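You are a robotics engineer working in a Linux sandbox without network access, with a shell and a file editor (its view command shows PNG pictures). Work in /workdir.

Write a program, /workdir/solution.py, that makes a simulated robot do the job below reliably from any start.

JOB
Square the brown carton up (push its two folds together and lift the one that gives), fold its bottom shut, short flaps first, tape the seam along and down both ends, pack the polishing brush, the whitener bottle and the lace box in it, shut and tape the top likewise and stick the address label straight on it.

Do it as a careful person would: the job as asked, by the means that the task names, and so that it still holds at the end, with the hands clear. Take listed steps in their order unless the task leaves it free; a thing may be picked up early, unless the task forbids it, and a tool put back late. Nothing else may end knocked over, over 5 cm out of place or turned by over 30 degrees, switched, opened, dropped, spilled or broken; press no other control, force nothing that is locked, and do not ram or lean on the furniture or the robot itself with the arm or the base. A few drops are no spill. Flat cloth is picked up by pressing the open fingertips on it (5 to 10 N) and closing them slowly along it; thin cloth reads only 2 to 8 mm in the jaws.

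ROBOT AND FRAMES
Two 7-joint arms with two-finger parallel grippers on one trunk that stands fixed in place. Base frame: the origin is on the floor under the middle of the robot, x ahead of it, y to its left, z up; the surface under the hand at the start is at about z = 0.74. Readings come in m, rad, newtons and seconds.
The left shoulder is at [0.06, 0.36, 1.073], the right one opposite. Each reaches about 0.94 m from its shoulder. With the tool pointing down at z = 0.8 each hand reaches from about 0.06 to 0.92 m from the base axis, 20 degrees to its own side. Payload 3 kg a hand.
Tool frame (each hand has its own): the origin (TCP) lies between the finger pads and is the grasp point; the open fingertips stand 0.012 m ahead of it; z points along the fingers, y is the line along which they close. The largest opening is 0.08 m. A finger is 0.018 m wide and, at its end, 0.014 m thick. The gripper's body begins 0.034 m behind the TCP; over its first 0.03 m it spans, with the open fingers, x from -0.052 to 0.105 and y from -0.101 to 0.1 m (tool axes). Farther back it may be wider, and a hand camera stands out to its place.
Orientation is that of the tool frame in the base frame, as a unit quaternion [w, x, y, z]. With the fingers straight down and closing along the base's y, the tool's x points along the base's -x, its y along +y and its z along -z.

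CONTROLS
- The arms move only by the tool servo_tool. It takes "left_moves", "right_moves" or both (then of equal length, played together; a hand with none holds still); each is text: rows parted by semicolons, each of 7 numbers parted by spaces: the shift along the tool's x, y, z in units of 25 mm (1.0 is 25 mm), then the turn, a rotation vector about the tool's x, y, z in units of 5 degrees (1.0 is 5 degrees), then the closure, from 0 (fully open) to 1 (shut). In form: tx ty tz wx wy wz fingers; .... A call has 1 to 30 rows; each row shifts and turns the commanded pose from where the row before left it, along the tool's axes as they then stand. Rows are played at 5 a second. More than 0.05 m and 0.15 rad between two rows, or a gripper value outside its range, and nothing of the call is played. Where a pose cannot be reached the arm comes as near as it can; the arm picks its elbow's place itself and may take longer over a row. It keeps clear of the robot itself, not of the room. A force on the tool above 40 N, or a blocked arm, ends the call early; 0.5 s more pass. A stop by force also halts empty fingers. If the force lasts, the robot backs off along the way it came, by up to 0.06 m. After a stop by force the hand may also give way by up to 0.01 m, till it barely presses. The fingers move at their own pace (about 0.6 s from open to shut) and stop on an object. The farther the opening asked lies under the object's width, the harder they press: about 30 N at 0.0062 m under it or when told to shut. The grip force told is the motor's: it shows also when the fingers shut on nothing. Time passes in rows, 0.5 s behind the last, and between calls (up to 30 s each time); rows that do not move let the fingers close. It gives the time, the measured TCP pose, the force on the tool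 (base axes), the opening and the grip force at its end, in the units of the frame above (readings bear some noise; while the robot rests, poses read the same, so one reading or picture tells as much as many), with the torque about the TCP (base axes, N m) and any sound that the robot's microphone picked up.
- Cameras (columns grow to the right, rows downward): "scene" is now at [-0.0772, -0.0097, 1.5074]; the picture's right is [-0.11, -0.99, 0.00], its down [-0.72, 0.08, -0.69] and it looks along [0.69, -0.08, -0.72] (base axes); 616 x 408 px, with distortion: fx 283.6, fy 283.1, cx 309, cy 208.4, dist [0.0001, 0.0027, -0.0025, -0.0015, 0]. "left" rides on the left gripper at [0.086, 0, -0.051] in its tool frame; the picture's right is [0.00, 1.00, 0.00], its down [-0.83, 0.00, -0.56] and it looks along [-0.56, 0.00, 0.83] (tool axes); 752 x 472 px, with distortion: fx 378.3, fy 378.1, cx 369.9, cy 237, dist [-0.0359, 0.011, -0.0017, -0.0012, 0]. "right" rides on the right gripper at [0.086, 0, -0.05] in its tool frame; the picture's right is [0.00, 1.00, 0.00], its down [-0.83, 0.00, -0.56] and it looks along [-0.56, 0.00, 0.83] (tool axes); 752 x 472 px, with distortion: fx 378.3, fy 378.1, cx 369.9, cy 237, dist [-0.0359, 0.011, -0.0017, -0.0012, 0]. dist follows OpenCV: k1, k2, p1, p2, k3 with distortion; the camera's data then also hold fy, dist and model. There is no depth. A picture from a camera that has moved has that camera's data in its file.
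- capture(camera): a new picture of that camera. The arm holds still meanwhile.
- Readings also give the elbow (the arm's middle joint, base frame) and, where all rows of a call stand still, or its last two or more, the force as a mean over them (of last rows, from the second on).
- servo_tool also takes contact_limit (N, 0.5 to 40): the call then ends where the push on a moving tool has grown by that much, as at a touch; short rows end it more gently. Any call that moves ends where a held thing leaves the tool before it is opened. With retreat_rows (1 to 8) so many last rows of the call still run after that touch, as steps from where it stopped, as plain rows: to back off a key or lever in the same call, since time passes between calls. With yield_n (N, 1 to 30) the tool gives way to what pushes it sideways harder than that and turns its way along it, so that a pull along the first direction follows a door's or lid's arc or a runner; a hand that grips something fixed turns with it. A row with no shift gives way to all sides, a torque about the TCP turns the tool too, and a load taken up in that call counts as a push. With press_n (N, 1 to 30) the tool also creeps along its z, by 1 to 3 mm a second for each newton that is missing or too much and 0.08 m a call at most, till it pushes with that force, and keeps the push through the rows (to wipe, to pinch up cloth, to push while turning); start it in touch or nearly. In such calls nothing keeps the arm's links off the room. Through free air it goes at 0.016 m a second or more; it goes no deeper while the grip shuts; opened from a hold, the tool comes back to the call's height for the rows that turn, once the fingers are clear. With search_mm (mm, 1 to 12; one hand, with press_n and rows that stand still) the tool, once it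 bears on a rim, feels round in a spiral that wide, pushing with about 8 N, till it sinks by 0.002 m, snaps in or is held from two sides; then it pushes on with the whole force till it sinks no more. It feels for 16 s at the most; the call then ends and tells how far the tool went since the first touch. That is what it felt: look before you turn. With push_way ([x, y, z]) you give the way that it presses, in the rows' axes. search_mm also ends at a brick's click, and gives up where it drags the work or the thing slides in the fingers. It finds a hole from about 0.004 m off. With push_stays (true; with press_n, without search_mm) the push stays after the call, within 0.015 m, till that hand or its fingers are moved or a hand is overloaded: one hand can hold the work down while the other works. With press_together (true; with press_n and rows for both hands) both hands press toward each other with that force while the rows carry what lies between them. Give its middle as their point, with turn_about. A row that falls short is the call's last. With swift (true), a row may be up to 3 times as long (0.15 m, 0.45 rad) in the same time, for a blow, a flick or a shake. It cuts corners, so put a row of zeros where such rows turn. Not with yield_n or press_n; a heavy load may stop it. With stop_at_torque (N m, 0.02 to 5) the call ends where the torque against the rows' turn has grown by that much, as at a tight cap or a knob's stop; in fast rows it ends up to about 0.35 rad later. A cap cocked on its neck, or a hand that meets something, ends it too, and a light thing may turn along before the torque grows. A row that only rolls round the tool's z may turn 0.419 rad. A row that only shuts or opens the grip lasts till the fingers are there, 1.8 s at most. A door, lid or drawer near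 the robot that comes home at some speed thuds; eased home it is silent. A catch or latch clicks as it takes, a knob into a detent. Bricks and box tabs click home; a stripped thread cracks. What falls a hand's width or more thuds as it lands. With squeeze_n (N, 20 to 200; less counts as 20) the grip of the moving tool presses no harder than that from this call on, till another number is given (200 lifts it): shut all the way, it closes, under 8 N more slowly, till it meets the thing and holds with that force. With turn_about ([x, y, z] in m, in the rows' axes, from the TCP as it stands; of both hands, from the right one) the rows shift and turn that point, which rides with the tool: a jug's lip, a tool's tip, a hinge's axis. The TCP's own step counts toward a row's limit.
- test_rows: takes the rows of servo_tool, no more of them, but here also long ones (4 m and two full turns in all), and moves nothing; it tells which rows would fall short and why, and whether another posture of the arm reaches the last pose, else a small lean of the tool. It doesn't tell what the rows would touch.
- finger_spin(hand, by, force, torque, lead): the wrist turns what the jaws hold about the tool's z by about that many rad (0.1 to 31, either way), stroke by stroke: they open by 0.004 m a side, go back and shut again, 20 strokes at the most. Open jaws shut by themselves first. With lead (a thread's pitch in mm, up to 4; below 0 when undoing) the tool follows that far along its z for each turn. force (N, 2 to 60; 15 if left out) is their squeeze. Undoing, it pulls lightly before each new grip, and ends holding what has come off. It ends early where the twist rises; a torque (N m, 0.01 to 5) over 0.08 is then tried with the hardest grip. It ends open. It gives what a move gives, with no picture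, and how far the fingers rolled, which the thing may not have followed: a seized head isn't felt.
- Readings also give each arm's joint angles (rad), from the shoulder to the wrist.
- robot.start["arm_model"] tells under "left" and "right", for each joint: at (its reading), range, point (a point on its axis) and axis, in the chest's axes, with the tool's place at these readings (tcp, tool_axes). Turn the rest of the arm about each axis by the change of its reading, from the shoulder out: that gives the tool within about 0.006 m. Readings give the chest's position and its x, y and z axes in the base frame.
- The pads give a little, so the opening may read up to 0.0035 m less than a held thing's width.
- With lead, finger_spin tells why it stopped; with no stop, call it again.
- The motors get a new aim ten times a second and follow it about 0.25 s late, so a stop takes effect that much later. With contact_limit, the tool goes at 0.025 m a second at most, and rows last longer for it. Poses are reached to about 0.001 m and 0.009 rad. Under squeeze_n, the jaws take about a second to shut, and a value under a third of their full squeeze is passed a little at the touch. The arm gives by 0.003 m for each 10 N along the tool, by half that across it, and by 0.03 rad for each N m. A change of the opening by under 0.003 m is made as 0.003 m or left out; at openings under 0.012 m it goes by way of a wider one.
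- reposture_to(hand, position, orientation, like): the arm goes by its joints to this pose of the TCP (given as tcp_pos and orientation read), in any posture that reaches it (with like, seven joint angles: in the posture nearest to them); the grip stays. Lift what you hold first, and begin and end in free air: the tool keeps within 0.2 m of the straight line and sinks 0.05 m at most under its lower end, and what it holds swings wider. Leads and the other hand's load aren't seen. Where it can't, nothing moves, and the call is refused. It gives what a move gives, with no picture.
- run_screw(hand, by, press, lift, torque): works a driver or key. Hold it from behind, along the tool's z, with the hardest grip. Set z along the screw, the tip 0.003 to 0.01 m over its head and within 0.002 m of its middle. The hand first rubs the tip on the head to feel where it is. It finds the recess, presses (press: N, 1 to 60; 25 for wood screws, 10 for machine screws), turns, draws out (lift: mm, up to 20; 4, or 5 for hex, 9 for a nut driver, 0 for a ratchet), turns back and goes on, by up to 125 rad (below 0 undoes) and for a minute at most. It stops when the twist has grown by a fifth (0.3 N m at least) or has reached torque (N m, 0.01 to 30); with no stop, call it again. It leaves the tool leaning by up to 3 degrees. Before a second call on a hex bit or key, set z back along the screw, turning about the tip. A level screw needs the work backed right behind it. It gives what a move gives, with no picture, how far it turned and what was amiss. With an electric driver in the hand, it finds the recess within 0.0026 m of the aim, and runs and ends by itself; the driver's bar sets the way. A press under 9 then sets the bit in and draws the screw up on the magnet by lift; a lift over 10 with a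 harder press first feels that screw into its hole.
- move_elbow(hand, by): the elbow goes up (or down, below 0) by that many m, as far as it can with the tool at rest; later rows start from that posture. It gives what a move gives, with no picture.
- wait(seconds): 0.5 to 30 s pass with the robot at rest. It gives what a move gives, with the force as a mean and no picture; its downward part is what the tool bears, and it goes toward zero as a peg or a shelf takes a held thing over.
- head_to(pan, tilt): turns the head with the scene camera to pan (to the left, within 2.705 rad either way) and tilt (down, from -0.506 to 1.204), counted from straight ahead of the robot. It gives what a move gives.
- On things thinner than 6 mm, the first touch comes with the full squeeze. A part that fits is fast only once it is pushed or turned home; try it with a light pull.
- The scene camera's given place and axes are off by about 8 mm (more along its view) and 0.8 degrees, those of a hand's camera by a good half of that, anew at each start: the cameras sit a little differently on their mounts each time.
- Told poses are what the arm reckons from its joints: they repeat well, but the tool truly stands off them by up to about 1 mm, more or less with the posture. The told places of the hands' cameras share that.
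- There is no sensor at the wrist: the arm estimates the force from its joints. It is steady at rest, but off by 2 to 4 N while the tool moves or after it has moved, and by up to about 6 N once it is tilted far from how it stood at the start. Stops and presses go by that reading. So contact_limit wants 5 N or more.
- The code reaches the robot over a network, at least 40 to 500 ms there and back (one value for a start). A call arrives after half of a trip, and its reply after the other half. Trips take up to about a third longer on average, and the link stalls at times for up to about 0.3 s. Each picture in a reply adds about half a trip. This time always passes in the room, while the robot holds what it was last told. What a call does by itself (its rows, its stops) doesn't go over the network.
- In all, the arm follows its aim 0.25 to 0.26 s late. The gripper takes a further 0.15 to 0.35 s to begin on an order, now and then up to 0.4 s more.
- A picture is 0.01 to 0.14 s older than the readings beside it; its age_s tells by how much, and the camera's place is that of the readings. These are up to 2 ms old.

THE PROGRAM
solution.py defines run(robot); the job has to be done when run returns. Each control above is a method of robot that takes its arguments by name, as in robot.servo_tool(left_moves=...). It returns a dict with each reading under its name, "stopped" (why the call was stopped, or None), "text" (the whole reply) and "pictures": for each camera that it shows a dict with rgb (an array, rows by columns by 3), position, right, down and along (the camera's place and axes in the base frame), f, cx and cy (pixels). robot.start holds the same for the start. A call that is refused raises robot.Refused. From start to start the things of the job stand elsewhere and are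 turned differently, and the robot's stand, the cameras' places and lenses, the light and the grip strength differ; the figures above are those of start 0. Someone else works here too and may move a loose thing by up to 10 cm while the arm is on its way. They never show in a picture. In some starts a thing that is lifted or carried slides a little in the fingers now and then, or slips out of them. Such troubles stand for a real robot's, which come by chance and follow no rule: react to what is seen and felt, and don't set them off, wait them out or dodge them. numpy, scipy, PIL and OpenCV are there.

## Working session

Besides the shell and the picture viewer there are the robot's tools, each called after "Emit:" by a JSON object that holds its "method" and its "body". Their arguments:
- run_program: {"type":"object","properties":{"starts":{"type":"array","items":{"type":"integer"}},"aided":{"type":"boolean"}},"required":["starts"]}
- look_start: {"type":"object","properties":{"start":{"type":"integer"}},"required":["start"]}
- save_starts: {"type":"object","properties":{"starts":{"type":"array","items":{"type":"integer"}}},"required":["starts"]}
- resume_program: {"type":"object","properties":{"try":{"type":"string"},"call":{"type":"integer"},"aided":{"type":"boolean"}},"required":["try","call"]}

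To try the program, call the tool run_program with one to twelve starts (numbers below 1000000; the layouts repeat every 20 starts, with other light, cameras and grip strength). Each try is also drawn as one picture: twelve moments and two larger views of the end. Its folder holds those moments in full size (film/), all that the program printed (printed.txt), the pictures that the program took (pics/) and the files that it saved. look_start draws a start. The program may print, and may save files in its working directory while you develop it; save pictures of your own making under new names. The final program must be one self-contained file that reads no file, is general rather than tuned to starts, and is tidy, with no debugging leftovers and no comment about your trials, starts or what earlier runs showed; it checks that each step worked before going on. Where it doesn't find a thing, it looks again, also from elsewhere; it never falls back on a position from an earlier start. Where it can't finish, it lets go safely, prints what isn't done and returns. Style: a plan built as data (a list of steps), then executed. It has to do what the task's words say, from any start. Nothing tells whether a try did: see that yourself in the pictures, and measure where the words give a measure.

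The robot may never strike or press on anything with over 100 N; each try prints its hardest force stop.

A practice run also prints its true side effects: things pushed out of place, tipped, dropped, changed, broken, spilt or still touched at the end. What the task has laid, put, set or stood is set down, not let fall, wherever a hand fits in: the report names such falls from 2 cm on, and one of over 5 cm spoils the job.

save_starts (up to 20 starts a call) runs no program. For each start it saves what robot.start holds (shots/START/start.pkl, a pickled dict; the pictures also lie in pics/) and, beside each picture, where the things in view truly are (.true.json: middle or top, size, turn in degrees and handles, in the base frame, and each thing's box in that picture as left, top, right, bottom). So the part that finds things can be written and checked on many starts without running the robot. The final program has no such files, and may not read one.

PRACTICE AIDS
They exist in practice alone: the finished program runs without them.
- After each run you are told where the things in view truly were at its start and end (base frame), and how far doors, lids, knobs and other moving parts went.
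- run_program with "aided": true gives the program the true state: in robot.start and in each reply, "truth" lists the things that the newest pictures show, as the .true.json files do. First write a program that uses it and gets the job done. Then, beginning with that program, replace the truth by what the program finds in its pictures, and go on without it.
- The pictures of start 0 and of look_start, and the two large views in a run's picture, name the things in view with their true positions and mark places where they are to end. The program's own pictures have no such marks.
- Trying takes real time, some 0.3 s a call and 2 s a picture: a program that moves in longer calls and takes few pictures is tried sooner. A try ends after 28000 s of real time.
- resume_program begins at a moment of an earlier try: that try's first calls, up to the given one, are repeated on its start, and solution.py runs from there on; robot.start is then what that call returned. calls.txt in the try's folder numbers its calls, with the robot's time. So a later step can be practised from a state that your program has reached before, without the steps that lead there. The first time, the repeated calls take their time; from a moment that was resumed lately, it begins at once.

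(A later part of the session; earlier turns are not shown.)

Emit:
{"method": "run_program", "body": {"starts": [171,172,173,174,175,176,177,178,179,180,181,182]}}

```text
start 171: the program ran to its end; ended at 1166 s after 567 calls; force stops 0; side effects: wj rod7 was pushed out of place; picture: runs/095_start171/film.png
truly, at the start (base frame, m): brown carton middle [0.608, -0.239, 0.742], turned -100.0 degrees; polishing brush middle [0.485, 0.002, 0.759], turned 57.0 degrees; brown carton inside top [0.564, -0.232, 0.828], turned -100.0 degrees; whitener bottle middle [0.443, 0.192, 0.775], turned -44.0 degrees; lace box middle [0.624, 0.127, 0.755], turned -100.0 degrees; address label middle [0.743, 0.03, 0.815], turned -77.0 degrees; brown carton back wall middle [0.58, -0.407, 0.752], turned to 178.0 degrees (shut 90.0, open 0.0); brown carton back bottom flap middle [0.488, -0.391, 0.752], turned to 0.0 degrees (shut 90.0, open 0.0); steel rod middle [0.605, 0.302, 0.762], turned 0.0 degrees; brown carton front bottom flap middle [0.516, -0.224, 0.742], turned to 0.0 degrees (shut 90.0, open 0.0); brown carton left wall middle [0.614, -0.205, 0.749], turned to 2.0 degrees (shut 90.0, open 0.0); brown carton back top flap middle [0.673, -0.422, 0.752], turned to 0.0 degrees (shut 90.0, open 0.0); brown carton left bottom flap middle [0.526, -0.19, 0.749], turned to 0.0 degrees (shut 90.0, open 0.0); steel rod middle [0.605, 0.336, 0.762], turned 0.0 degrees; brown carton front top flap middle [0.701, -0.255, 0.742], turned to 0.0 degrees (shut 90.0, open 0.0); brown carton left top flap middle [0.703, -0.219, 0.749], turned to 0.0 degrees (shut 90.0, open 0.0)
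truly, at the end (base frame, m): brown carton middle [0.499, -0.085, 0.792], turned 29.0 degrees; address label middle [0.528, -0.122, 0.845], turned 119.0 degrees
truly, parts that move: brown carton back wall turns from 90 (shut) to 0 (open) degrees: 178 at the start, 45.8 to 178 on the way, 92.3 at the end; brown carton back bottom flap turns from 90 (shut) to 0 (open) degrees: 0 at the start, -6.1 to 90.4 on the way, 90.2 at the end; brown carton front bottom flap turns from 90 (shut) to 0 (open) degrees: 0 at the start, 0 to 90.4 on the way, 90 at the end; brown carton left wall turns from 90 (shut) to 0 (open) degrees: 2 at the start, 2 to 134.2 on the way, 87.7 at the end; brown carton back top flap turns from 90 (shut) to 0 (open) degrees: 0 at the start, -1.5 to 90.4 on the way, 90.3 at the end; brown carton left bottom flap turns from 90 (shut) to 0 (open) degrees: 0 at the start, -0.1 to 153.7 on the way, 89.7 at the end; brown carton front top flap turns from 90 (shut) to 0 (open) degrees: 0 at the start, -0.7 to 90.4 on the way, 90.3 at the end; brown carton left top flap turns from 90 (shut) to 0 (open) degrees: 0 at the start, -1.4 to 154.2 on the way, 93.4 at the end
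Trouble while trying to pack the lace box: stopped (left hand): the held thing left the tool; the commanded pose is now the measured one
The lace box has slipped out of the left hand.
Trouble while trying to pack the lace box: the left hand met something above the lace box
Trouble while trying to pack the lace box: stopped (left hand): the held thing left the tool; the commanded pose is now the measured one
The lace box has slipped out of the left hand.
The carton is packed, taped and labelled.

start 172: the program ran to its end; ended at 1315 s after 583 calls; force stops 0; side effects: none; picture: runs/095_start172/film.png
truly, at the start (base frame, m): brown carton middle [0.393, -0.167, 0.742], turned -100.0 degrees; polishing brush middle [0.328, 0.044, 0.759], turned -21.0 degrees; brown carton inside top [0.349, -0.159, 0.828], turned -100.0 degrees; whitener bottle middle [0.373, 0.263, 0.775], turned 172.0 degrees; lace box middle [0.471, 0.04, 0.755], turned 126.0 degrees; address label middle [0.513, 0.191, 0.815], turned -96.0 degrees; label feeder middle [0.539, 0.188, 0.777], turned -96.0 degrees; brown carton front top flap middle [0.485, -0.182, 0.742], turned to 0.0 degrees (shut 90.0, open 0.0); brown carton left top flap middle [0.487, -0.147, 0.749], turned to 0.0 degrees (shut 90.0, open 0.0); brown carton back top flap middle [0.457, -0.35, 0.752], turned to 0.0 degrees (shut 90.0, open 0.0); brown carton left wall middle [0.398, -0.132, 0.749], turned to 2.0 degrees (shut 90.0, open 0.0); brown carton back wall middle [0.364, -0.334, 0.752], turned to 178.0 degrees (shut 90.0, open 0.0); leaflet middle [0.759, -0.167, 0.873], turned -107.0 degrees; brown carton left bottom flap middle [0.31, -0.117, 0.749], turned to 0.0 degrees (shut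 90.0, open 0.0); brown carton front bottom flap middle [0.3, -0.151, 0.742], turned to 0.0 degrees (shut 90.0, open 0.0); brown carton back bottom flap middle [0.272, -0.319, 0.752], turned to 0.0 degrees (shut 90.0, open 0.0)
truly, at the end (base frame, m): brown carton middle [0.368, -0.121, 0.792], turned 60.0 degrees; address label middle [0.408, -0.141, 0.845], turned 150.0 degrees
truly, parts that move: brown carton front top flap turns from 90 (shut) to 0 (open) degrees: 0 at the start, -0.8 to 90.5 on the way, 90.4 at the end; brown carton left top flap turns from 90 (shut) to 0 (open) degrees: 0 at the start, -1.3 to 158 on the way, 95.8 at the end; brown carton back top flap turns from 90 (shut) to 0 (open) degrees: 0 at the start, -1.5 to 90.4 on the way, 90.3 at the end; brown carton left wall turns from 90 (shut) to 0 (open) degrees: 2 at the start, 2 to 134.3 on the way, 88.1 at the end; brown carton back wall turns from 90 (shut) to 0 (open) degrees: 178 at the start, 45.7 to 178 on the way, 91.9 at the end; brown carton left bottom flap turns from 90 (shut) to 0 (open) degrees: 0 at the start, -0.2 to 155.5 on the way, 89.7 at the end; brown carton front bottom flap turns from 90 (shut) to 0 (open) degrees: 0 at the start, 0 to 90.4 on the way, 90 at the end; brown carton back bottom flap turns from 90 (shut) to 0 (open) degrees: 0 at the start, -7.1 to 90.4 on the way, 90.3 at the end
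Trouble while trying to pack the polishing brush: the right hand missed the polishing brush
The carton is packed, taped and labelled.

start 173: the program ran to its end; ended at 1270 s after 570 calls; force stops 0; side effects: none; picture: runs/095_start173/film.png
truly, at the start (base frame, m): brown carton middle [0.412, -0.195, 0.742], turned -85.0 degrees; polishing brush middle [0.486, 0.232, 0.759], turned 45.0 degrees; brown carton inside top [0.368, -0.199, 0.828], turned -85.0 degrees; whitener bottle middle [0.352, 0.007, 0.775], turned 135.0 degrees; lace box middle [0.354, 0.216, 0.755], turned -16.0 degrees; address label middle [0.58, 0.039, 0.815], turned -119.0 degrees; label feeder middle [0.603, 0.027, 0.777], turned -119.0 degrees; brown carton back top flap middle [0.521, -0.356, 0.752], turned to 0.0 degrees (shut 90.0, open 0.0); brown carton back wall middle [0.428, -0.365, 0.752], turned to 178.0 degrees (shut 90.0, open 0.0); steel rod middle [0.455, 0.352, 0.762], turned 0.0 degrees; leaflet middle [0.812, -0.261, 0.873], turned -87.0 degrees; brown carton front top flap middle [0.506, -0.187, 0.742], turned to 0.0 degrees (shut 90.0, open 0.0); steel rod middle [0.455, 0.386, 0.762], turned 0.0 degrees; brown carton left top flap middle [0.499, -0.152, 0.749], turned to 0.0 degrees (shut 90.0, open 0.0); brown carton back bottom flap middle [0.334, -0.373, 0.752], turned to 0.0 degrees (shut 90.0, open 0.0); steel rod middle [0.455, 0.42, 0.762], turned 0.0 degrees
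truly, at the end (base frame, m): brown carton middle [0.432, -0.138, 0.792], turned 39.0 degrees; address label middle [0.458, -0.176, 0.845], turned -50.0 degrees
truly, parts that move: brown carton back top flap turns from 90 (shut) to 0 (open) degrees: 0 at the start, -1.5 to 90.4 on the way, 90.3 at the end; brown carton back wall turns from 90 (shut) to 0 (open) degrees: 178 at the start, 45 to 178 on the way, 91.9 at the end; brown carton front top flap turns from 90 (shut) to 0 (open) degrees: 0 at the start, -1.4 to 90.5 on the way, 90.4 at the end; brown carton left top flap turns from 90 (shut) to 0 (open) degrees: 0 at the start, -1.3 to 154.9 on the way, 94.9 at the end; brown carton back bottom flap turns from 90 (shut) to 0 (open) degrees: 0 at the start, -7.9 to 90.2 on the way, 90.1 at the end; brown carton left wall turns from 90 (shut) to 0 (open) degrees: 2 at the start, 2 to 135 on the way, 88.1 at the end; brown carton left bottom flap turns from 90 (shut) to 0 (open) degrees: 0 at the start, -0.4 to 159.8 on the way, 89.7 at the end; brown carton front bottom flap turns from 90 (shut) to 0 (open) degrees: 0 at the start, 0 to 90.5 on the way, 90.2 at the end
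Trouble while trying to tape the bottom: stopped in row 5 (right hand): the held thing left the tool; the commanded pose is now the measured one
The tape gun has slipped out of the right hand.
Trouble while trying to pack the polishing brush: the right hand missed the polishing brush
The carton is packed, taped and labelled.

start 174: the program ran to its end; ended at 1083 s after 511 calls; force stops 0; side effects: none; picture: runs/095_start174/film.png
truly, at the start (base frame, m): brown carton middle [0.569, -0.235, 0.742], turned -104.0 degrees; polishing brush middle [0.509, -0.022, 0.759], turned -1.0 degrees; brown carton inside top [0.525, -0.224, 0.828], turned -104.0 degrees; whitener bottle middle [0.599, 0.169, 0.775], turned -152.0 degrees; lace box middle [0.527, 0.079, 0.755], turned 170.0 degrees; address label middle [0.658, 0.05, 0.815], turned -114.0 degrees; steel rod middle [0.605, 0.302, 0.762], turned 0.0 degrees; label feeder middle [0.682, 0.04, 0.777], turned -114.0 degrees; brown carton back wall middle [0.529, -0.4, 0.752], turned to 178.0 degrees (shut 90.0, open 0.0); brown carton back top flap middle [0.62, -0.422, 0.752], turned to 0.0 degrees (shut 90.0, open 0.0); steel rod middle [0.605, 0.336, 0.762], turned 0.0 degrees; brown carton back bottom flap middle [0.438, -0.378, 0.752], turned to 0.0 degrees (shut 90.0, open 0.0); steel rod middle [0.605, 0.37, 0.762], turned 0.0 degrees; brown carton front top flap middle [0.66, -0.257, 0.742], turned to 0.0 degrees (shut 90.0, open 0.0); steel rod middle [0.605, 0.404, 0.762], turned 0.0 degrees; brown carton left wall middle [0.577, -0.2, 0.749], turned to 2.0 degrees (shut 90.0, open 0.0)
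truly, at the end (base frame, m): brown carton middle [0.459, -0.135, 0.792], turned 35.0 degrees; address label middle [0.487, -0.17, 0.845], turned 125.0 degrees
truly, parts that move: brown carton back wall turns from 90 (shut) to 0 (open) degrees: 178 at the start, 45.4 to 178 on the way, 89.8 at the end; brown carton back top flap turns from 90 (shut) to 0 (open) degrees: 0 at the start, -1.5 to 90.6 on the way, 90.5 at the end; brown carton back bottom flap turns from 90 (shut) to 0 (open) degrees: 0 at the start, -5.4 to 90.7 on the way, 90.4 at the end; brown carton front top flap turns from 90 (shut) to 0 (open) degrees: 0 at the start, -1.2 to 90.6 on the way, 90.6 at the end; brown carton left wall turns from 90 (shut) to 0 (open) degrees: 2 at the start, 2 to 134.6 on the way, 90.2 at the end; brown carton left bottom flap turns from 90 (shut) to 0 (open) degrees: 0 at the start, -0.1 to 158.8 on the way, 90 at the end; brown carton left top flap turns from 90 (shut) to 0 (open) degrees: 0 at the start, -1.3 to 157.5 on the way, 95.4 at the end; brown carton front bottom flap turns from 90 (shut) to 0 (open) degrees: 0 at the start, 0 to 90.7 on the way, 90 at the end
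The carton is packed, taped and labelled.

start 175: the program ran to its end; ended at 1172 s after 519 calls; force stops 0; side effects: none; picture: runs/095_start175/film.png
truly, at the start (base frame, m): polishing brush middle [0.394, 0.13, 0.759], turned -47.0 degrees; brown carton inside top [0.401, -0.16, 0.828], turned -100.0 degrees; whitener bottle middle [0.494, 0.02, 0.775], turned -37.0 degrees; lace box middle [0.562, 0.262, 0.755], turned -49.0 degrees; address label middle [0.623, 0.102, 0.815], turned -61.0 degrees; label feeder middle [0.646, 0.114, 0.777], turned -61.0 degrees; red tape gun middle [0.581, -0.489, 0.769], turned 0.0 degrees; brown carton back top flap middle [0.508, -0.351, 0.752], turned to 0.0 degrees (shut 90.0, open 0.0); steel rod middle [0.505, 0.402, 0.762], turned 0.0 degrees; steel rod middle [0.505, 0.436, 0.762], turned 0.0 degrees; brown carton back wall middle [0.416, -0.335, 0.752], turned to 178.0 degrees (shut 90.0, open 0.0); steel rod middle [0.505, 0.47, 0.762], turned 0.0 degrees; brown carton front top flap middle [0.537, -0.184, 0.742], turned to 0.0 degrees (shut 90.0, open 0.0); leaflet middle [0.862, -0.225, 0.873], turned -88.0 degrees; steel rod middle [0.505, 0.504, 0.762], turned 0.0 degrees; brown carton left top flap middle [0.539, -0.149, 0.749], turned to 0.0 degrees (shut 90.0, open 0.0)
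truly, at the end (base frame, m): brown carton middle [0.435, -0.096, 0.792], turned 40.0 degrees; address label middle [0.463, -0.133, 0.845], turned -50.0 degrees
truly, parts that move: brown carton back top flap turns from 90 (shut) to 0 (open) degrees: 0 at the start, -1.5 to 90.5 on the way, 90.4 at the end; brown carton back wall turns from 90 (shut) to 0 (open) degrees: 178 at the start, 45.4 to 178 on the way, 90.9 at the end; brown carton front top flap turns from 90 (shut) to 0 (open) degrees: 0 at the start, -1 to 90.6 on the way, 90.6 at the end; brown carton left top flap turns from 90 (shut) to 0 (open) degrees: 0 at the start, -1.3 to 153.4 on the way, 96.7 at the end; brown carton left wall turns from 90 (shut) to 0 (open) degrees: 2 at the start, 2 to 134.6 on the way, 89.1 at the end; brown carton left bottom flap turns from 90 (shut) to 0 (open) degrees: 0 at the start, -0.3 to 154.6 on the way, 89.7 at the end; brown carton front bottom flap turns from 90 (shut) to 0 (open) degrees: 0 at the start, 0 to 90.6 on the way, 90 at the end; brown carton back bottom flap turns from 90 (shut) to 0 (open) degrees: 0 at the start, -5.9 to 90.5 on the way, 90.3 at the end
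The carton is packed, taped and labelled.

start 176: the program ran to its end; ended at 1177 s after 576 calls; force stops 0; side effects: none; picture: runs/095_start176/film.png
truly, at the start (base frame, m): polishing brush middle [0.338, 0.08, 0.759], turned 86.0 degrees; brown carton inside top [0.37, -0.132, 0.828], turned -81.0 degrees; whitener bottle middle [0.464, 0.089, 0.775], turned -81.0 degrees; lace box middle [0.334, 0.254, 0.755], turned 17.0 degrees; address label middle [0.603, 0.123, 0.815], turned -121.0 degrees; brown carton back top flap middle [0.533, -0.278, 0.752], turned to 0.0 degrees (shut 90.0, open 0.0); leaflet middle [0.789, -0.265, 0.873], turned -85.0 degrees; brown carton back wall middle [0.441, -0.293, 0.752], turned to 178.0 degrees (shut 90.0, open 0.0); label feeder middle [0.625, 0.11, 0.777], turned -121.0 degrees; steel rod middle [0.455, 0.402, 0.762], turned 0.0 degrees; steel rod middle [0.455, 0.436, 0.762], turned 0.0 degrees; brown carton front top flap middle [0.507, -0.11, 0.742], turned to 0.0 degrees (shut 90.0, open 0.0); red tape gun middle [0.443, -0.533, 0.769], turned 25.0 degrees; brown carton back bottom flap middle [0.348, -0.307, 0.752], turned to 0.0 degrees (shut 90.0, open 0.0); steel rod middle [0.455, 0.47, 0.762], turned 0.0 degrees; brown carton left top flap middle [0.498, -0.076, 0.749], turned to 0.0 degrees (shut 90.0, open 0.0)
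truly, at the end (base frame, m): brown carton middle [0.379, -0.106, 0.792], turned 50.0 degrees; address label middle [0.411, -0.14, 0.845], turned -40.0 degrees
truly, parts that move: brown carton back top flap turns from 90 (shut) to 0 (open) degrees: 0 at the start, -1.5 to 90.6 on the way, 90.5 at the end; brown carton back wall turns from 90 (shut) to 0 (open) degrees: 178 at the start, 45.8 to 178 on the way, 90.7 at the end; brown carton front top flap turns from 90 (shut) to 0 (open) degrees: 0 at the start, -1.1 to 90.5 on the way, 90.4 at the end; brown carton back bottom flap turns from 90 (shut) to 0 (open) degrees: 0 at the start, -6.5 to 90.7 on the way, 90 at the end; brown carton left top flap turns from 90 (shut) to 0 (open) degrees: 0 at the start, -1.3 to 153.6 on the way, 93.7 at the end; brown carton left wall turns from 90 (shut) to 0 (open) degrees: 2 at the start, 2 to 134.2 on the way, 89.3 at the end; brown carton left bottom flap turns from 90 (shut) to 0 (open) degrees: 0 at the start, 0 to 158 on the way, 90 at the end; brown carton front bottom flap turns from 90 (shut) to 0 (open) degrees: 0 at the start, 0 to 90.9 on the way, 90.2 at the end
Trouble while trying to square the carton up: moved meanwhile: whitener bottle
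Trouble while trying to tape the bottom: the arms found no free way
Trouble while trying to tape the bottom: the arms found no free way
Trouble while trying to turn the carton over: the arms found no free way
Trouble while trying to tape the top: the arms found no free way
The carton is packed, taped and labelled.

start 177: the program ran to its end; ended at 1059 s after 529 calls; force stops 0; side effects: none; picture: runs/095_start177/film.png
truly, at the start (base frame, m): brown carton middle [0.48, -0.065, 0.742], turned -90.0 degrees; polishing brush middle [0.46, 0.144, 0.759], turned -170.0 degrees; brown carton inside top [0.435, -0.065, 0.828], turned -90.0 degrees; whitener bottle middle [0.47, 0.298, 0.775], turned 8.0 degrees; lace box middle [0.365, 0.272, 0.755], turned 135.0 degrees; address label middle [0.59, 0.18, 0.815], turned -90.0 degrees; leaflet middle [0.849, -0.15, 0.873], turned -90.0 degrees; brown carton back top flap middle [0.574, -0.235, 0.752], turned to 0.0 degrees (shut 90.0, open 0.0); brown carton front top flap middle [0.574, -0.065, 0.742], turned to 0.0 degrees (shut 90.0, open 0.0); brown carton left top flap middle [0.57, -0.03, 0.749], turned to 0.0 degrees (shut 90.0, open 0.0); brown carton back wall middle [0.48, -0.235, 0.752], turned to 178.0 degrees (shut 90.0, open 0.0); steel rod middle [0.505, 0.452, 0.762], turned 0.0 degrees; brown carton left wall middle [0.48, -0.03, 0.749], turned to 2.0 degrees (shut 90.0, open 0.0); steel rod middle [0.505, 0.486, 0.762], turned 0.0 degrees; label feeder middle [0.616, 0.18, 0.777], turned -90.0 degrees; steel rod middle [0.505, 0.52, 0.762], turned 0.0 degrees
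truly, at the end (base frame, m): brown carton middle [0.458, -0.153, 0.792], turned 46.0 degrees; address label middle [0.492, -0.184, 0.845], turned -45.0 degrees
truly, parts that move: brown carton back top flap turns from 90 (shut) to 0 (open) degrees: 0 at the start, -1.3 to 90.4 on the way, 90.3 at the end; brown carton front top flap turns from 90 (shut) to 0 (open) degrees: 0 at the start, -0.8 to 90.4 on the way, 90.4 at the end; brown carton left top flap turns from 90 (shut) to 0 (open) degrees: 0 at the start, -1.3 to 155.6 on the way, 94.4 at the end; brown carton back wall turns from 90 (shut) to 0 (open) degrees: 178 at the start, 45.5 to 178 on the way, 91.9 at the end; brown carton left wall turns from 90 (shut) to 0 (open) degrees: 2 at the start, 2 to 134.5 on the way, 88.1 at the end; brown carton left bottom flap turns from 90 (shut) to 0 (open) degrees: 0 at the start, 0 to 153.6 on the way, 90 at the end; brown carton front bottom flap turns from 90 (shut) to 0 (open) degrees: 0 at the start, 0 to 90.4 on the way, 90 at the end; brown carton back bottom flap turns from 90 (shut) to 0 (open) degrees: 0 at the start, -5.5 to 90.4 on the way, 90 at the end
Trouble while trying to tape the bottom: stopped (right hand): the held thing left the tool; the commanded pose is now the measured one
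The tape gun has slipped out of the right hand.
The carton is packed, taped and labelled.

start 178: the program ran to its end; ended at 1276 s after 609 calls; force stops 0; side effects: none; picture: runs/095_start178/film.png
truly, at the start (base frame, m): polishing brush middle [0.334, 0.103, 0.759], turned 120.0 degrees; brown carton inside top [0.363, -0.164, 0.828], turned -65.0 degrees; whitener bottle middle [0.447, 0.268, 0.775], turned 162.0 degrees; lace box middle [0.351, 0.233, 0.755], turned 151.0 degrees; address label middle [0.571, 0.114, 0.815], turned -96.0 degrees; brown carton back top flap middle [0.559, -0.261, 0.752], turned to 0.0 degrees (shut 90.0, open 0.0); brown carton back wall middle [0.474, -0.3, 0.752], turned to 178.0 degrees (shut 90.0, open 0.0); brown carton front top flap middle [0.489, -0.107, 0.742], turned to 0.0 degrees (shut 90.0, open 0.0); brown carton left top flap middle [0.471, -0.076, 0.749], turned to 0.0 degrees (shut 90.0, open 0.0); leaflet middle [0.751, -0.227, 0.873], turned -86.0 degrees; brown carton left wall middle [0.389, -0.114, 0.749], turned to 2.0 degrees (shut 90.0, open 0.0); brown carton back bottom flap middle [0.389, -0.339, 0.752], turned to 0.0 degrees (shut 90.0, open 0.0); label feeder middle [0.597, 0.112, 0.777], turned -96.0 degrees; brown carton front bottom flap middle [0.318, -0.185, 0.742], turned to 0.0 degrees (shut 90.0, open 0.0); brown carton left bottom flap middle [0.307, -0.151, 0.749], turned to 0.0 degrees (shut 90.0, open 0.0); steel rod middle [0.455, 0.402, 0.762], turned 0.0 degrees
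truly, at the end (base frame, m): brown carton middle [0.358, -0.08, 0.792], turned 20.0 degrees; address label middle [0.371, -0.126, 0.845], turned -70.0 degrees
truly, parts that move: brown carton back top flap turns from 90 (shut) to 0 (open) degrees: 0 at the start, -1.5 to 90.4 on the way, 90.3 at the end; brown carton back wall turns from 90 (shut) to 0 (open) degrees: 178 at the start, 45.6 to 178 on the way, 91.6 at the end; brown carton front top flap turns from 90 (shut) to 0 (open) degrees: 0 at the start, -1.2 to 90.5 on the way, 90.5 at the end; brown carton left top flap turns from 90 (shut) to 0 (open) degrees: 0 at the start, -1.3 to 156.8 on the way, 96 at the end; brown carton left wall turns from 90 (shut) to 0 (open) degrees: 2 at the start, 2 to 134.4 on the way, 88.4 at the end; brown carton back bottom flap turns from 90 (shut) to 0 (open) degrees: 0 at the start, -8.3 to 90.4 on the way, 90 at the end; brown carton front bottom flap turns from 90 (shut) to 0 (open) degrees: 0 at the start, 0 to 90.6 on the way, 90.3 at the end; brown carton left bottom flap turns from 90 (shut) to 0 (open) degrees: 0 at the start, -0.3 to 154.9 on the way, 90 at the end
Trouble while trying to tape the top: the arms found no free way
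Trouble while trying to lay the label on: the arms found no free way
The carton is packed, taped and labelled.

start 179: the program ran to its end; ended at 2105 s after 805 calls; force stops 0; side effects: none; picture: runs/095_start179/film.png
truly, at the start (base frame, m): brown carton middle [0.699, -0.254, 0.742], turned -109.0 degrees; polishing brush middle [0.588, 0.001, 0.759], turned 156.0 degrees; brown carton inside top [0.657, -0.24, 0.828], turned -109.0 degrees; whitener bottle middle [0.693, 0.112, 0.775], turned 93.0 degrees; lace box middle [0.569, 0.181, 0.755], turned -28.0 degrees; address label middle [0.814, 0.037, 0.815], turned -63.0 degrees; steel rod middle [0.705, 0.302, 0.762], turned 0.0 degrees; steel rod middle [0.705, 0.336, 0.762], turned 0.0 degrees; steel rod middle [0.705, 0.37, 0.762], turned 0.0 degrees; label feeder middle [0.837, 0.049, 0.777], turned -63.0 degrees; brown carton back bottom flap middle [0.556, -0.385, 0.752], turned to 0.0 degrees (shut 90.0, open 0.0); steel rod middle [0.705, 0.404, 0.762], turned 0.0 degrees; brown carton right bottom flap middle [0.549, -0.42, 0.745], turned to -0.0 degrees (shut 90.0, open 0.0); rod rest middle [0.705, 0.42, 0.751], turned -90.0 degrees; steel rod middle [0.705, 0.438, 0.762], turned 0.0 degrees; brown carton back wall middle [0.645, -0.415, 0.752], turned to 178.0 degrees (shut 90.0, open 0.0)
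truly, at the end (base frame, m): brown carton middle [0.593, -0.193, 0.792], turned 13.0 degrees; address label middle [0.611, -0.238, 0.845], turned 104.0 degrees
truly, parts that move: brown carton back bottom flap turns from 90 (shut) to 0 (open) degrees: 0 at the start, -6.7 to 90.4 on the way, 90.2 at the end; brown carton right bottom flap turns from 90 (shut) to 0 (open) degrees: -0 at the start, -0 to 153 on the way, 90 at the end; brown carton back wall turns from 90 (shut) to 0 (open) degrees: 178 at the start, 45.4 to 178 on the way, 91.6 at the end; brown carton left bottom flap turns from 90 (shut) to 0 (open) degrees: 0 at the start, -0.6 to 154.5 on the way, 90.6 at the end; brown carton left wall turns from 90 (shut) to 0 (open) degrees: 2 at the start, 2 to 134.6 on the way, 88.4 at the end; brown carton front bottom flap turns from 90 (shut) to 0 (open) degrees: 0 at the start, -0.3 to 90.5 on the way, 90 at the end; brown carton left top flap turns from 90 (shut) to 0 (open) degrees: 0 at the start, -1.3 to 157.1 on the way, 95.2 at the end; brown carton back top flap turns from 90 (shut) to 0 (open) degrees: 0 at the start, -1.4 to 90.4 on the way, 90.2 at the end
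Trouble while trying to pack the lace box: stopped in row 6 (right hand): the arm was blocked (hand on something outside); the commanded pose is now the measured one
Trouble while trying to pack the lace box: stopped in row 6 (right hand): the arm was blocked (hand on something outside); the commanded pose is now the measured one
Trouble while trying to pack the lace box: stopped in row 7 (right hand): the arm was blocked (hand on something outside); the commanded pose is now the measured one
The carton is packed, taped and labelled.

start 180: the program ran to its end; ended at 1175 s after 512 calls; force stops 0; side effects: none; picture: runs/095_start180/film.png
truly, at the start (base frame, m): brown carton middle [0.524, -0.224, 0.742], turned -93.0 degrees; polishing brush middle [0.652, 0.186, 0.759], turned 19.0 degrees; brown carton inside top [0.48, -0.221, 0.828], turned -93.0 degrees; whitener bottle middle [0.524, -0.025, 0.775], turned 173.0 degrees; lace box middle [0.528, 0.1, 0.755], turned 117.0 degrees; address label middle [0.703, 0.03, 0.815], turned -77.0 degrees; brown carton back wall middle [0.514, -0.394, 0.752], turned to 178.0 degrees (shut 90.0, open 0.0); brown carton back top flap middle [0.608, -0.399, 0.752], turned to 0.0 degrees (shut 90.0, open 0.0); brown carton back bottom flap middle [0.421, -0.388, 0.752], turned to 0.0 degrees (shut 90.0, open 0.0); brown carton left wall middle [0.526, -0.189, 0.749], turned to 2.0 degrees (shut 90.0, open 0.0); brown carton front top flap middle [0.618, -0.229, 0.742], turned to 0.0 degrees (shut 90.0, open 0.0); brown carton front bottom flap middle [0.43, -0.219, 0.742], turned to 0.0 degrees (shut 90.0, open 0.0); brown carton left top flap middle [0.616, -0.194, 0.749], turned to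 0.0 degrees (shut 90.0, open 0.0); brown carton left bottom flap middle [0.436, -0.184, 0.749], turned to 0.0 degrees (shut 90.0, open 0.0); steel rod middle [0.605, 0.302, 0.762], turned 0.0 degrees; label feeder middle [0.728, 0.036, 0.777], turned -77.0 degrees
truly, at the end (base frame, m): brown carton middle [0.458, -0.135, 0.792], turned 33.0 degrees; address label middle [0.483, -0.175, 0.845], turned 122.0 degrees
truly, parts that move: brown carton back wall turns from 90 (shut) to 0 (open) degrees: 178 at the start, 45.2 to 178 on the way, 92.3 at the end; brown carton back top flap turns from 90 (shut) to 0 (open) degrees: 0 at the start, -1.3 to 90.4 on the way, 90.2 at the end; brown carton back bottom flap turns from 90 (shut) to 0 (open) degrees: 0 at the start, -4.9 to 90.3 on the way, 90.2 at the end; brown carton left wall turns from 90 (shut) to 0 (open) degrees: 2 at the start, 2 to 134.8 on the way, 87.7 at the end; brown carton front top flap turns from 90 (shut) to 0 (open) degrees: 0 at the start, -0.5 to 90.4 on the way, 90.4 at the end; brown carton front bottom flap turns from 90 (shut) to 0 (open) degrees: 0 at the start, 0 to 90.4 on the way, 90 at the end; brown carton left top flap turns from 90 (shut) to 0 (open) degrees: 0 at the start, -1.3 to 155.4 on the way, 94.2 at the end; brown carton left bottom flap turns from 90 (shut) to 0 (open) degrees: 0 at the start, -0.2 to 154.6 on the way, 89.7 at the end
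The carton is packed, taped and labelled.

start 181: the program ran to its end; ended at 1204 s after 561 calls; force stops 0; side effects: none; picture: runs/095_start181/film.png
truly, at the start (base frame, m): brown carton middle [0.48, -0.065, 0.742], turned -90.0 degrees; polishing brush middle [0.415, 0.125, 0.759], turned 0.0 degrees; brown carton inside top [0.435, -0.065, 0.828], turned -90.0 degrees; whitener bottle middle [0.387, 0.207, 0.775], turned 10.0 degrees; lace box middle [0.353, 0.321, 0.755], turned 67.0 degrees; address label middle [0.59, 0.18, 0.815], turned -90.0 degrees; brown carton back top flap middle [0.574, -0.235, 0.752], turned to 0.0 degrees (shut 90.0, open 0.0); leaflet middle [0.849, -0.15, 0.873], turned -90.0 degrees; brown carton back wall middle [0.48, -0.235, 0.752], turned to 178.0 degrees (shut 90.0, open 0.0); brown carton front top flap middle [0.574, -0.065, 0.742], turned to 0.0 degrees (shut 90.0, open 0.0); brown carton left top flap middle [0.57, -0.03, 0.749], turned to 0.0 degrees (shut 90.0, open 0.0); steel rod middle [0.505, 0.452, 0.762], turned 0.0 degrees; label feeder middle [0.616, 0.18, 0.777], turned -90.0 degrees; brown carton back bottom flap middle [0.386, -0.235, 0.752], turned to 0.0 degrees (shut 90.0, open 0.0); brown carton left wall middle [0.48, -0.03, 0.749], turned to 2.0 degrees (shut 90.0, open 0.0); red tape gun middle [0.504, -0.486, 0.769], turned 10.0 degrees
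truly, at the end (base frame, m): brown carton middle [0.475, -0.165, 0.792], turned 30.0 degrees; address label middle [0.502, -0.206, 0.845], turned 120.0 degrees
truly, parts that move: brown carton back top flap turns from 90 (shut) to 0 (open) degrees: 0 at the start, -1.5 to 90.5 on the way, 90.4 at the end; brown carton back wall turns from 90 (shut) to 0 (open) degrees: 178 at the start, 45.4 to 178 on the way, 89.5 at the end; brown carton front top flap turns from 90 (shut) to 0 (open) degrees: 0 at the start, -0.8 to 90.6 on the way, 90.5 at the end; brown carton left top flap turns from 90 (shut) to 0 (open) degrees: 0 at the start, -1.3 to 153.6 on the way, 94 at the end; brown carton back bottom flap turns from 90 (shut) to 0 (open) degrees: 0 at the start, -5.2 to 90.5 on the way, 90 at the end; brown carton left wall turns from 90 (shut) to 0 (open) degrees: 2 at the start, 2 to 134.6 on the way, 90.5 at the end; brown carton left bottom flap turns from 90 (shut) to 0 (open) degrees: 0 at the start, -0.1 to 154.8 on the way, 89.7 at the end; brown carton front bottom flap turns from 90 (shut) to 0 (open) degrees: 0 at the start, 0 to 90.6 on the way, 90 at the end
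Trouble while trying to pack the lace box: stopped in row 5 (right hand): the held thing left the tool; the commanded pose is now the measured one
The lace box has slipped out of the right hand.
The carton is packed, taped and labelled.

start 182: the program ran to its end; ended at 1280 s after 602 calls; force stops 3, the hardest at 42 N; side effects: none; picture: runs/095_start182/film.png
truly, at the start (base frame, m): brown carton middle [0.549, -0.132, 0.742], turned -101.0 degrees; polishing brush middle [0.326, -0.078, 0.759], turned 30.0 degrees; brown carton inside top [0.505, -0.124, 0.828], turned -101.0 degrees; whitener bottle middle [0.342, 0.037, 0.775], turned -2.0 degrees; lace box middle [0.434, 0.14, 0.755], turned 85.0 degrees; address label middle [0.561, 0.125, 0.815], turned -64.0 degrees; label feeder middle [0.585, 0.137, 0.777], turned -64.0 degrees; leaflet middle [0.783, -0.251, 0.873], turned -96.0 degrees; brown carton back wall middle [0.517, -0.299, 0.752], turned to 178.0 degrees (shut 90.0, open 0.0); brown carton back top flap middle [0.61, -0.317, 0.752], turned to 0.0 degrees (shut 90.0, open 0.0); steel rod middle [0.455, 0.352, 0.762], turned 0.0 degrees; brown carton back bottom flap middle [0.425, -0.282, 0.752], turned to 0.0 degrees (shut 90.0, open 0.0); steel rod middle [0.455, 0.386, 0.762], turned 0.0 degrees; brown carton front top flap middle [0.641, -0.15, 0.742], turned to 0.0 degrees (shut 90.0, open 0.0); brown carton left wall middle [0.555, -0.098, 0.749], turned to 2.0 degrees (shut 90.0, open 0.0); brown carton left top flap middle [0.644, -0.114, 0.749], turned to 0.0 degrees (shut 90.0, open 0.0)
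truly, at the end (base frame, m): brown carton middle [0.393, -0.15, 0.792], turned 50.0 degrees; address label middle [0.426, -0.181, 0.845], turned -40.0 degrees
truly, parts that move: brown carton back wall turns from 90 (shut) to 0 (open) degrees: 178 at the start, 45.7 to 178 on the way, 92.3 at the end; brown carton back top flap turns from 90 (shut) to 0 (open) degrees: 0 at the start, -1.5 to 90.3 on the way, 90.3 at the end; brown carton back bottom flap turns from 90 (shut) to 0 (open) degrees: 0 at the start, -5.4 to 90.3 on the way, 90 at the end; brown carton front top flap turns from 90 (shut) to 0 (open) degrees: 0 at the start, -0.8 to 90.4 on the way, 90.4 at the end; brown carton left wall turns from 90 (shut) to 0 (open) degrees: 2 at the start, 2 to 134.3 on the way, 87.7 at the end; brown carton left top flap turns from 90 (shut) to 0 (open) degrees: 0 at the start, -1.3 to 157.3 on the way, 95.4 at the end; brown carton left bottom flap turns from 90 (shut) to 0 (open) degrees: 0 at the start, -0.8 to 154.8 on the way, 89.9 at the end; brown carton front bottom flap turns from 90 (shut) to 0 (open) degrees: 0 at the start, 0 to 90.4 on the way, 90.3 at the end
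Trouble while trying to tape the bottom: stopped in row 4 (right hand): the force on the tool passed its limit at 40 N (the readings are from after the stop); the commanded pose is now the measured one
Trouble while trying to tape the bottom: stopped in row 4 (right hand): the force on the tool passed its limit at 42 N (the readings are from after the stop); the commanded pose is now the measured one
Trouble while trying to tape the bottom: stopped in row 4 (right hand): the force on the tool passed its limit at 41 N (the readings are from after the stop); the commanded pose is now the measured one
Trouble while trying to tape the bottom: stopped (right hand): the held thing left the tool; the commanded pose is now the measured one
The tape gun has slipped out of the right hand.
The carton is packed, taped and labelled.
```

```bash
cd /workdir && cmp solution.py builds/u2.py && echo same && ls runs | tail -15 && python3 dev/ends.py '095:17[1-6]'
```

```text
same
094_start169
094_start170
094_start171
095_start171
095_start172
095_start173
095_start174
095_start175
095_start176
095_start177
095_start178
095_start179
095_start180
095_start181
095_start182
```

View /workdir/my/m.png

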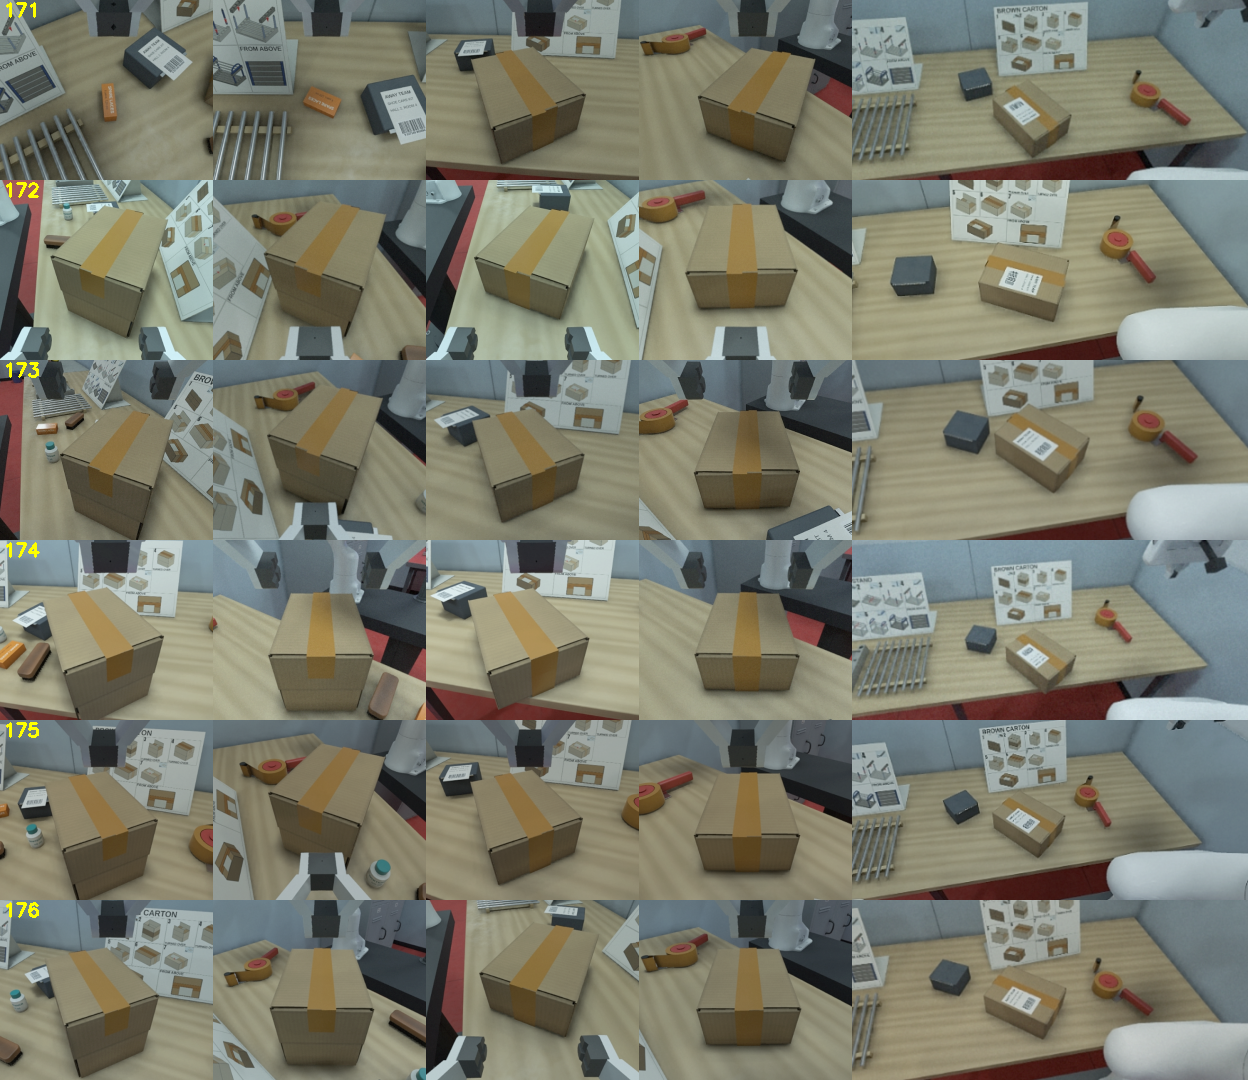

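```bash
cd /workdir && cat dev/ends.py && ls runs/095_start182 runs/095_start182/film && cat runs/095_start182/printed.txt | head -50
```

```text
import sys,glob,json,cv2,numpy as np
# per try: the last four looks at the tape's ends (bottom, top) and the carton at the end
rows=[]
for d in sorted(sum((glob.glob('/workdir/runs/%s'%r.replace(':','_start')) for r in sys.argv[1:]),[])):
    looks=[]
    for f in sorted(glob.glob(d+'/pics/*.json'),key=lambda f:int(f.split('/')[-1].split('_')[0])):
        p=json.load(open(f)); n=int(f.split('/')[-1].split('_')[0])
        if 'scene' in f: last=f; continue
        if n>60 and 1.0<p['position'][2]<1.2 and p['along'][2]>-0.97: looks.append((f,p))
    tiles=[]
    for f,p in ([l for l in looks if l[1]['position'][2]>1.105][-2:]+[l for l in looks if l[1]['position'][2]<=1.105][-2:]):
        im=cv2.imread(f[:-4]+'png'); im=im[::-1,::-1] if p['down'][2]>0 else im
        tiles.append(cv2.resize(im[20:452,120:632],(213,180),interpolation=cv2.INTER_AREA))
    tiles+=[np.zeros((180,213,3),np.uint8)]*(4-len(tiles))
    tiles.append(cv2.resize(cv2.imread(last[:-4]+'png')[90:290,130:570],(396,180),interpolation=cv2.INTER_AREA))
    row=np.hstack(tiles).copy(); row=(255*(row/255.)**0.8).astype(np.uint8); cv2.putText(row,d.split('start')[1],(3,16),0,0.6,(0,255,255),2); rows.append(row)
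cv2.imwrite('/workdir/my/m.png',np.vstack(rows))
runs/095_start182:
calls.txt
film
film.png
pics
printed.txt
solution.py

runs/095_start182/film:
00_0s.png
01_81s.png
02_253s.png
03_389s.png
04_633s.png
05_755s.png
06_856s.png
07_946s.png
08_1134s.png
09_1225s.png
10_1279s.png
11_1280s.png
Trouble while trying to tape the bottom: stopped in row 4 (right hand): the force on the tool passed its limit at 40 N (the readings are from after the stop); the commanded pose is now the measured one
Trouble while trying to tape the bottom: stopped in row 4 (right hand): the force on the tool passed its limit at 42 N (the readings are from after the stop); the commanded pose is now the measured one
Trouble while trying to tape the bottom: stopped in row 4 (right hand): the force on the tool passed its limit at 41 N (the readings are from after the stop); the commanded pose is now the measured one
Trouble while trying to tape the bottom: stopped (right hand): the held thing left the tool; the commanded pose is now the measured one
The tape gun has slipped out of the right hand.
The carton is packed, taped and labelled.
```

```bash
cd /workdir && python3 dev/ends.py '095:17[7-9]' '095:18[0-2]'
```

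```text
(no output)
```

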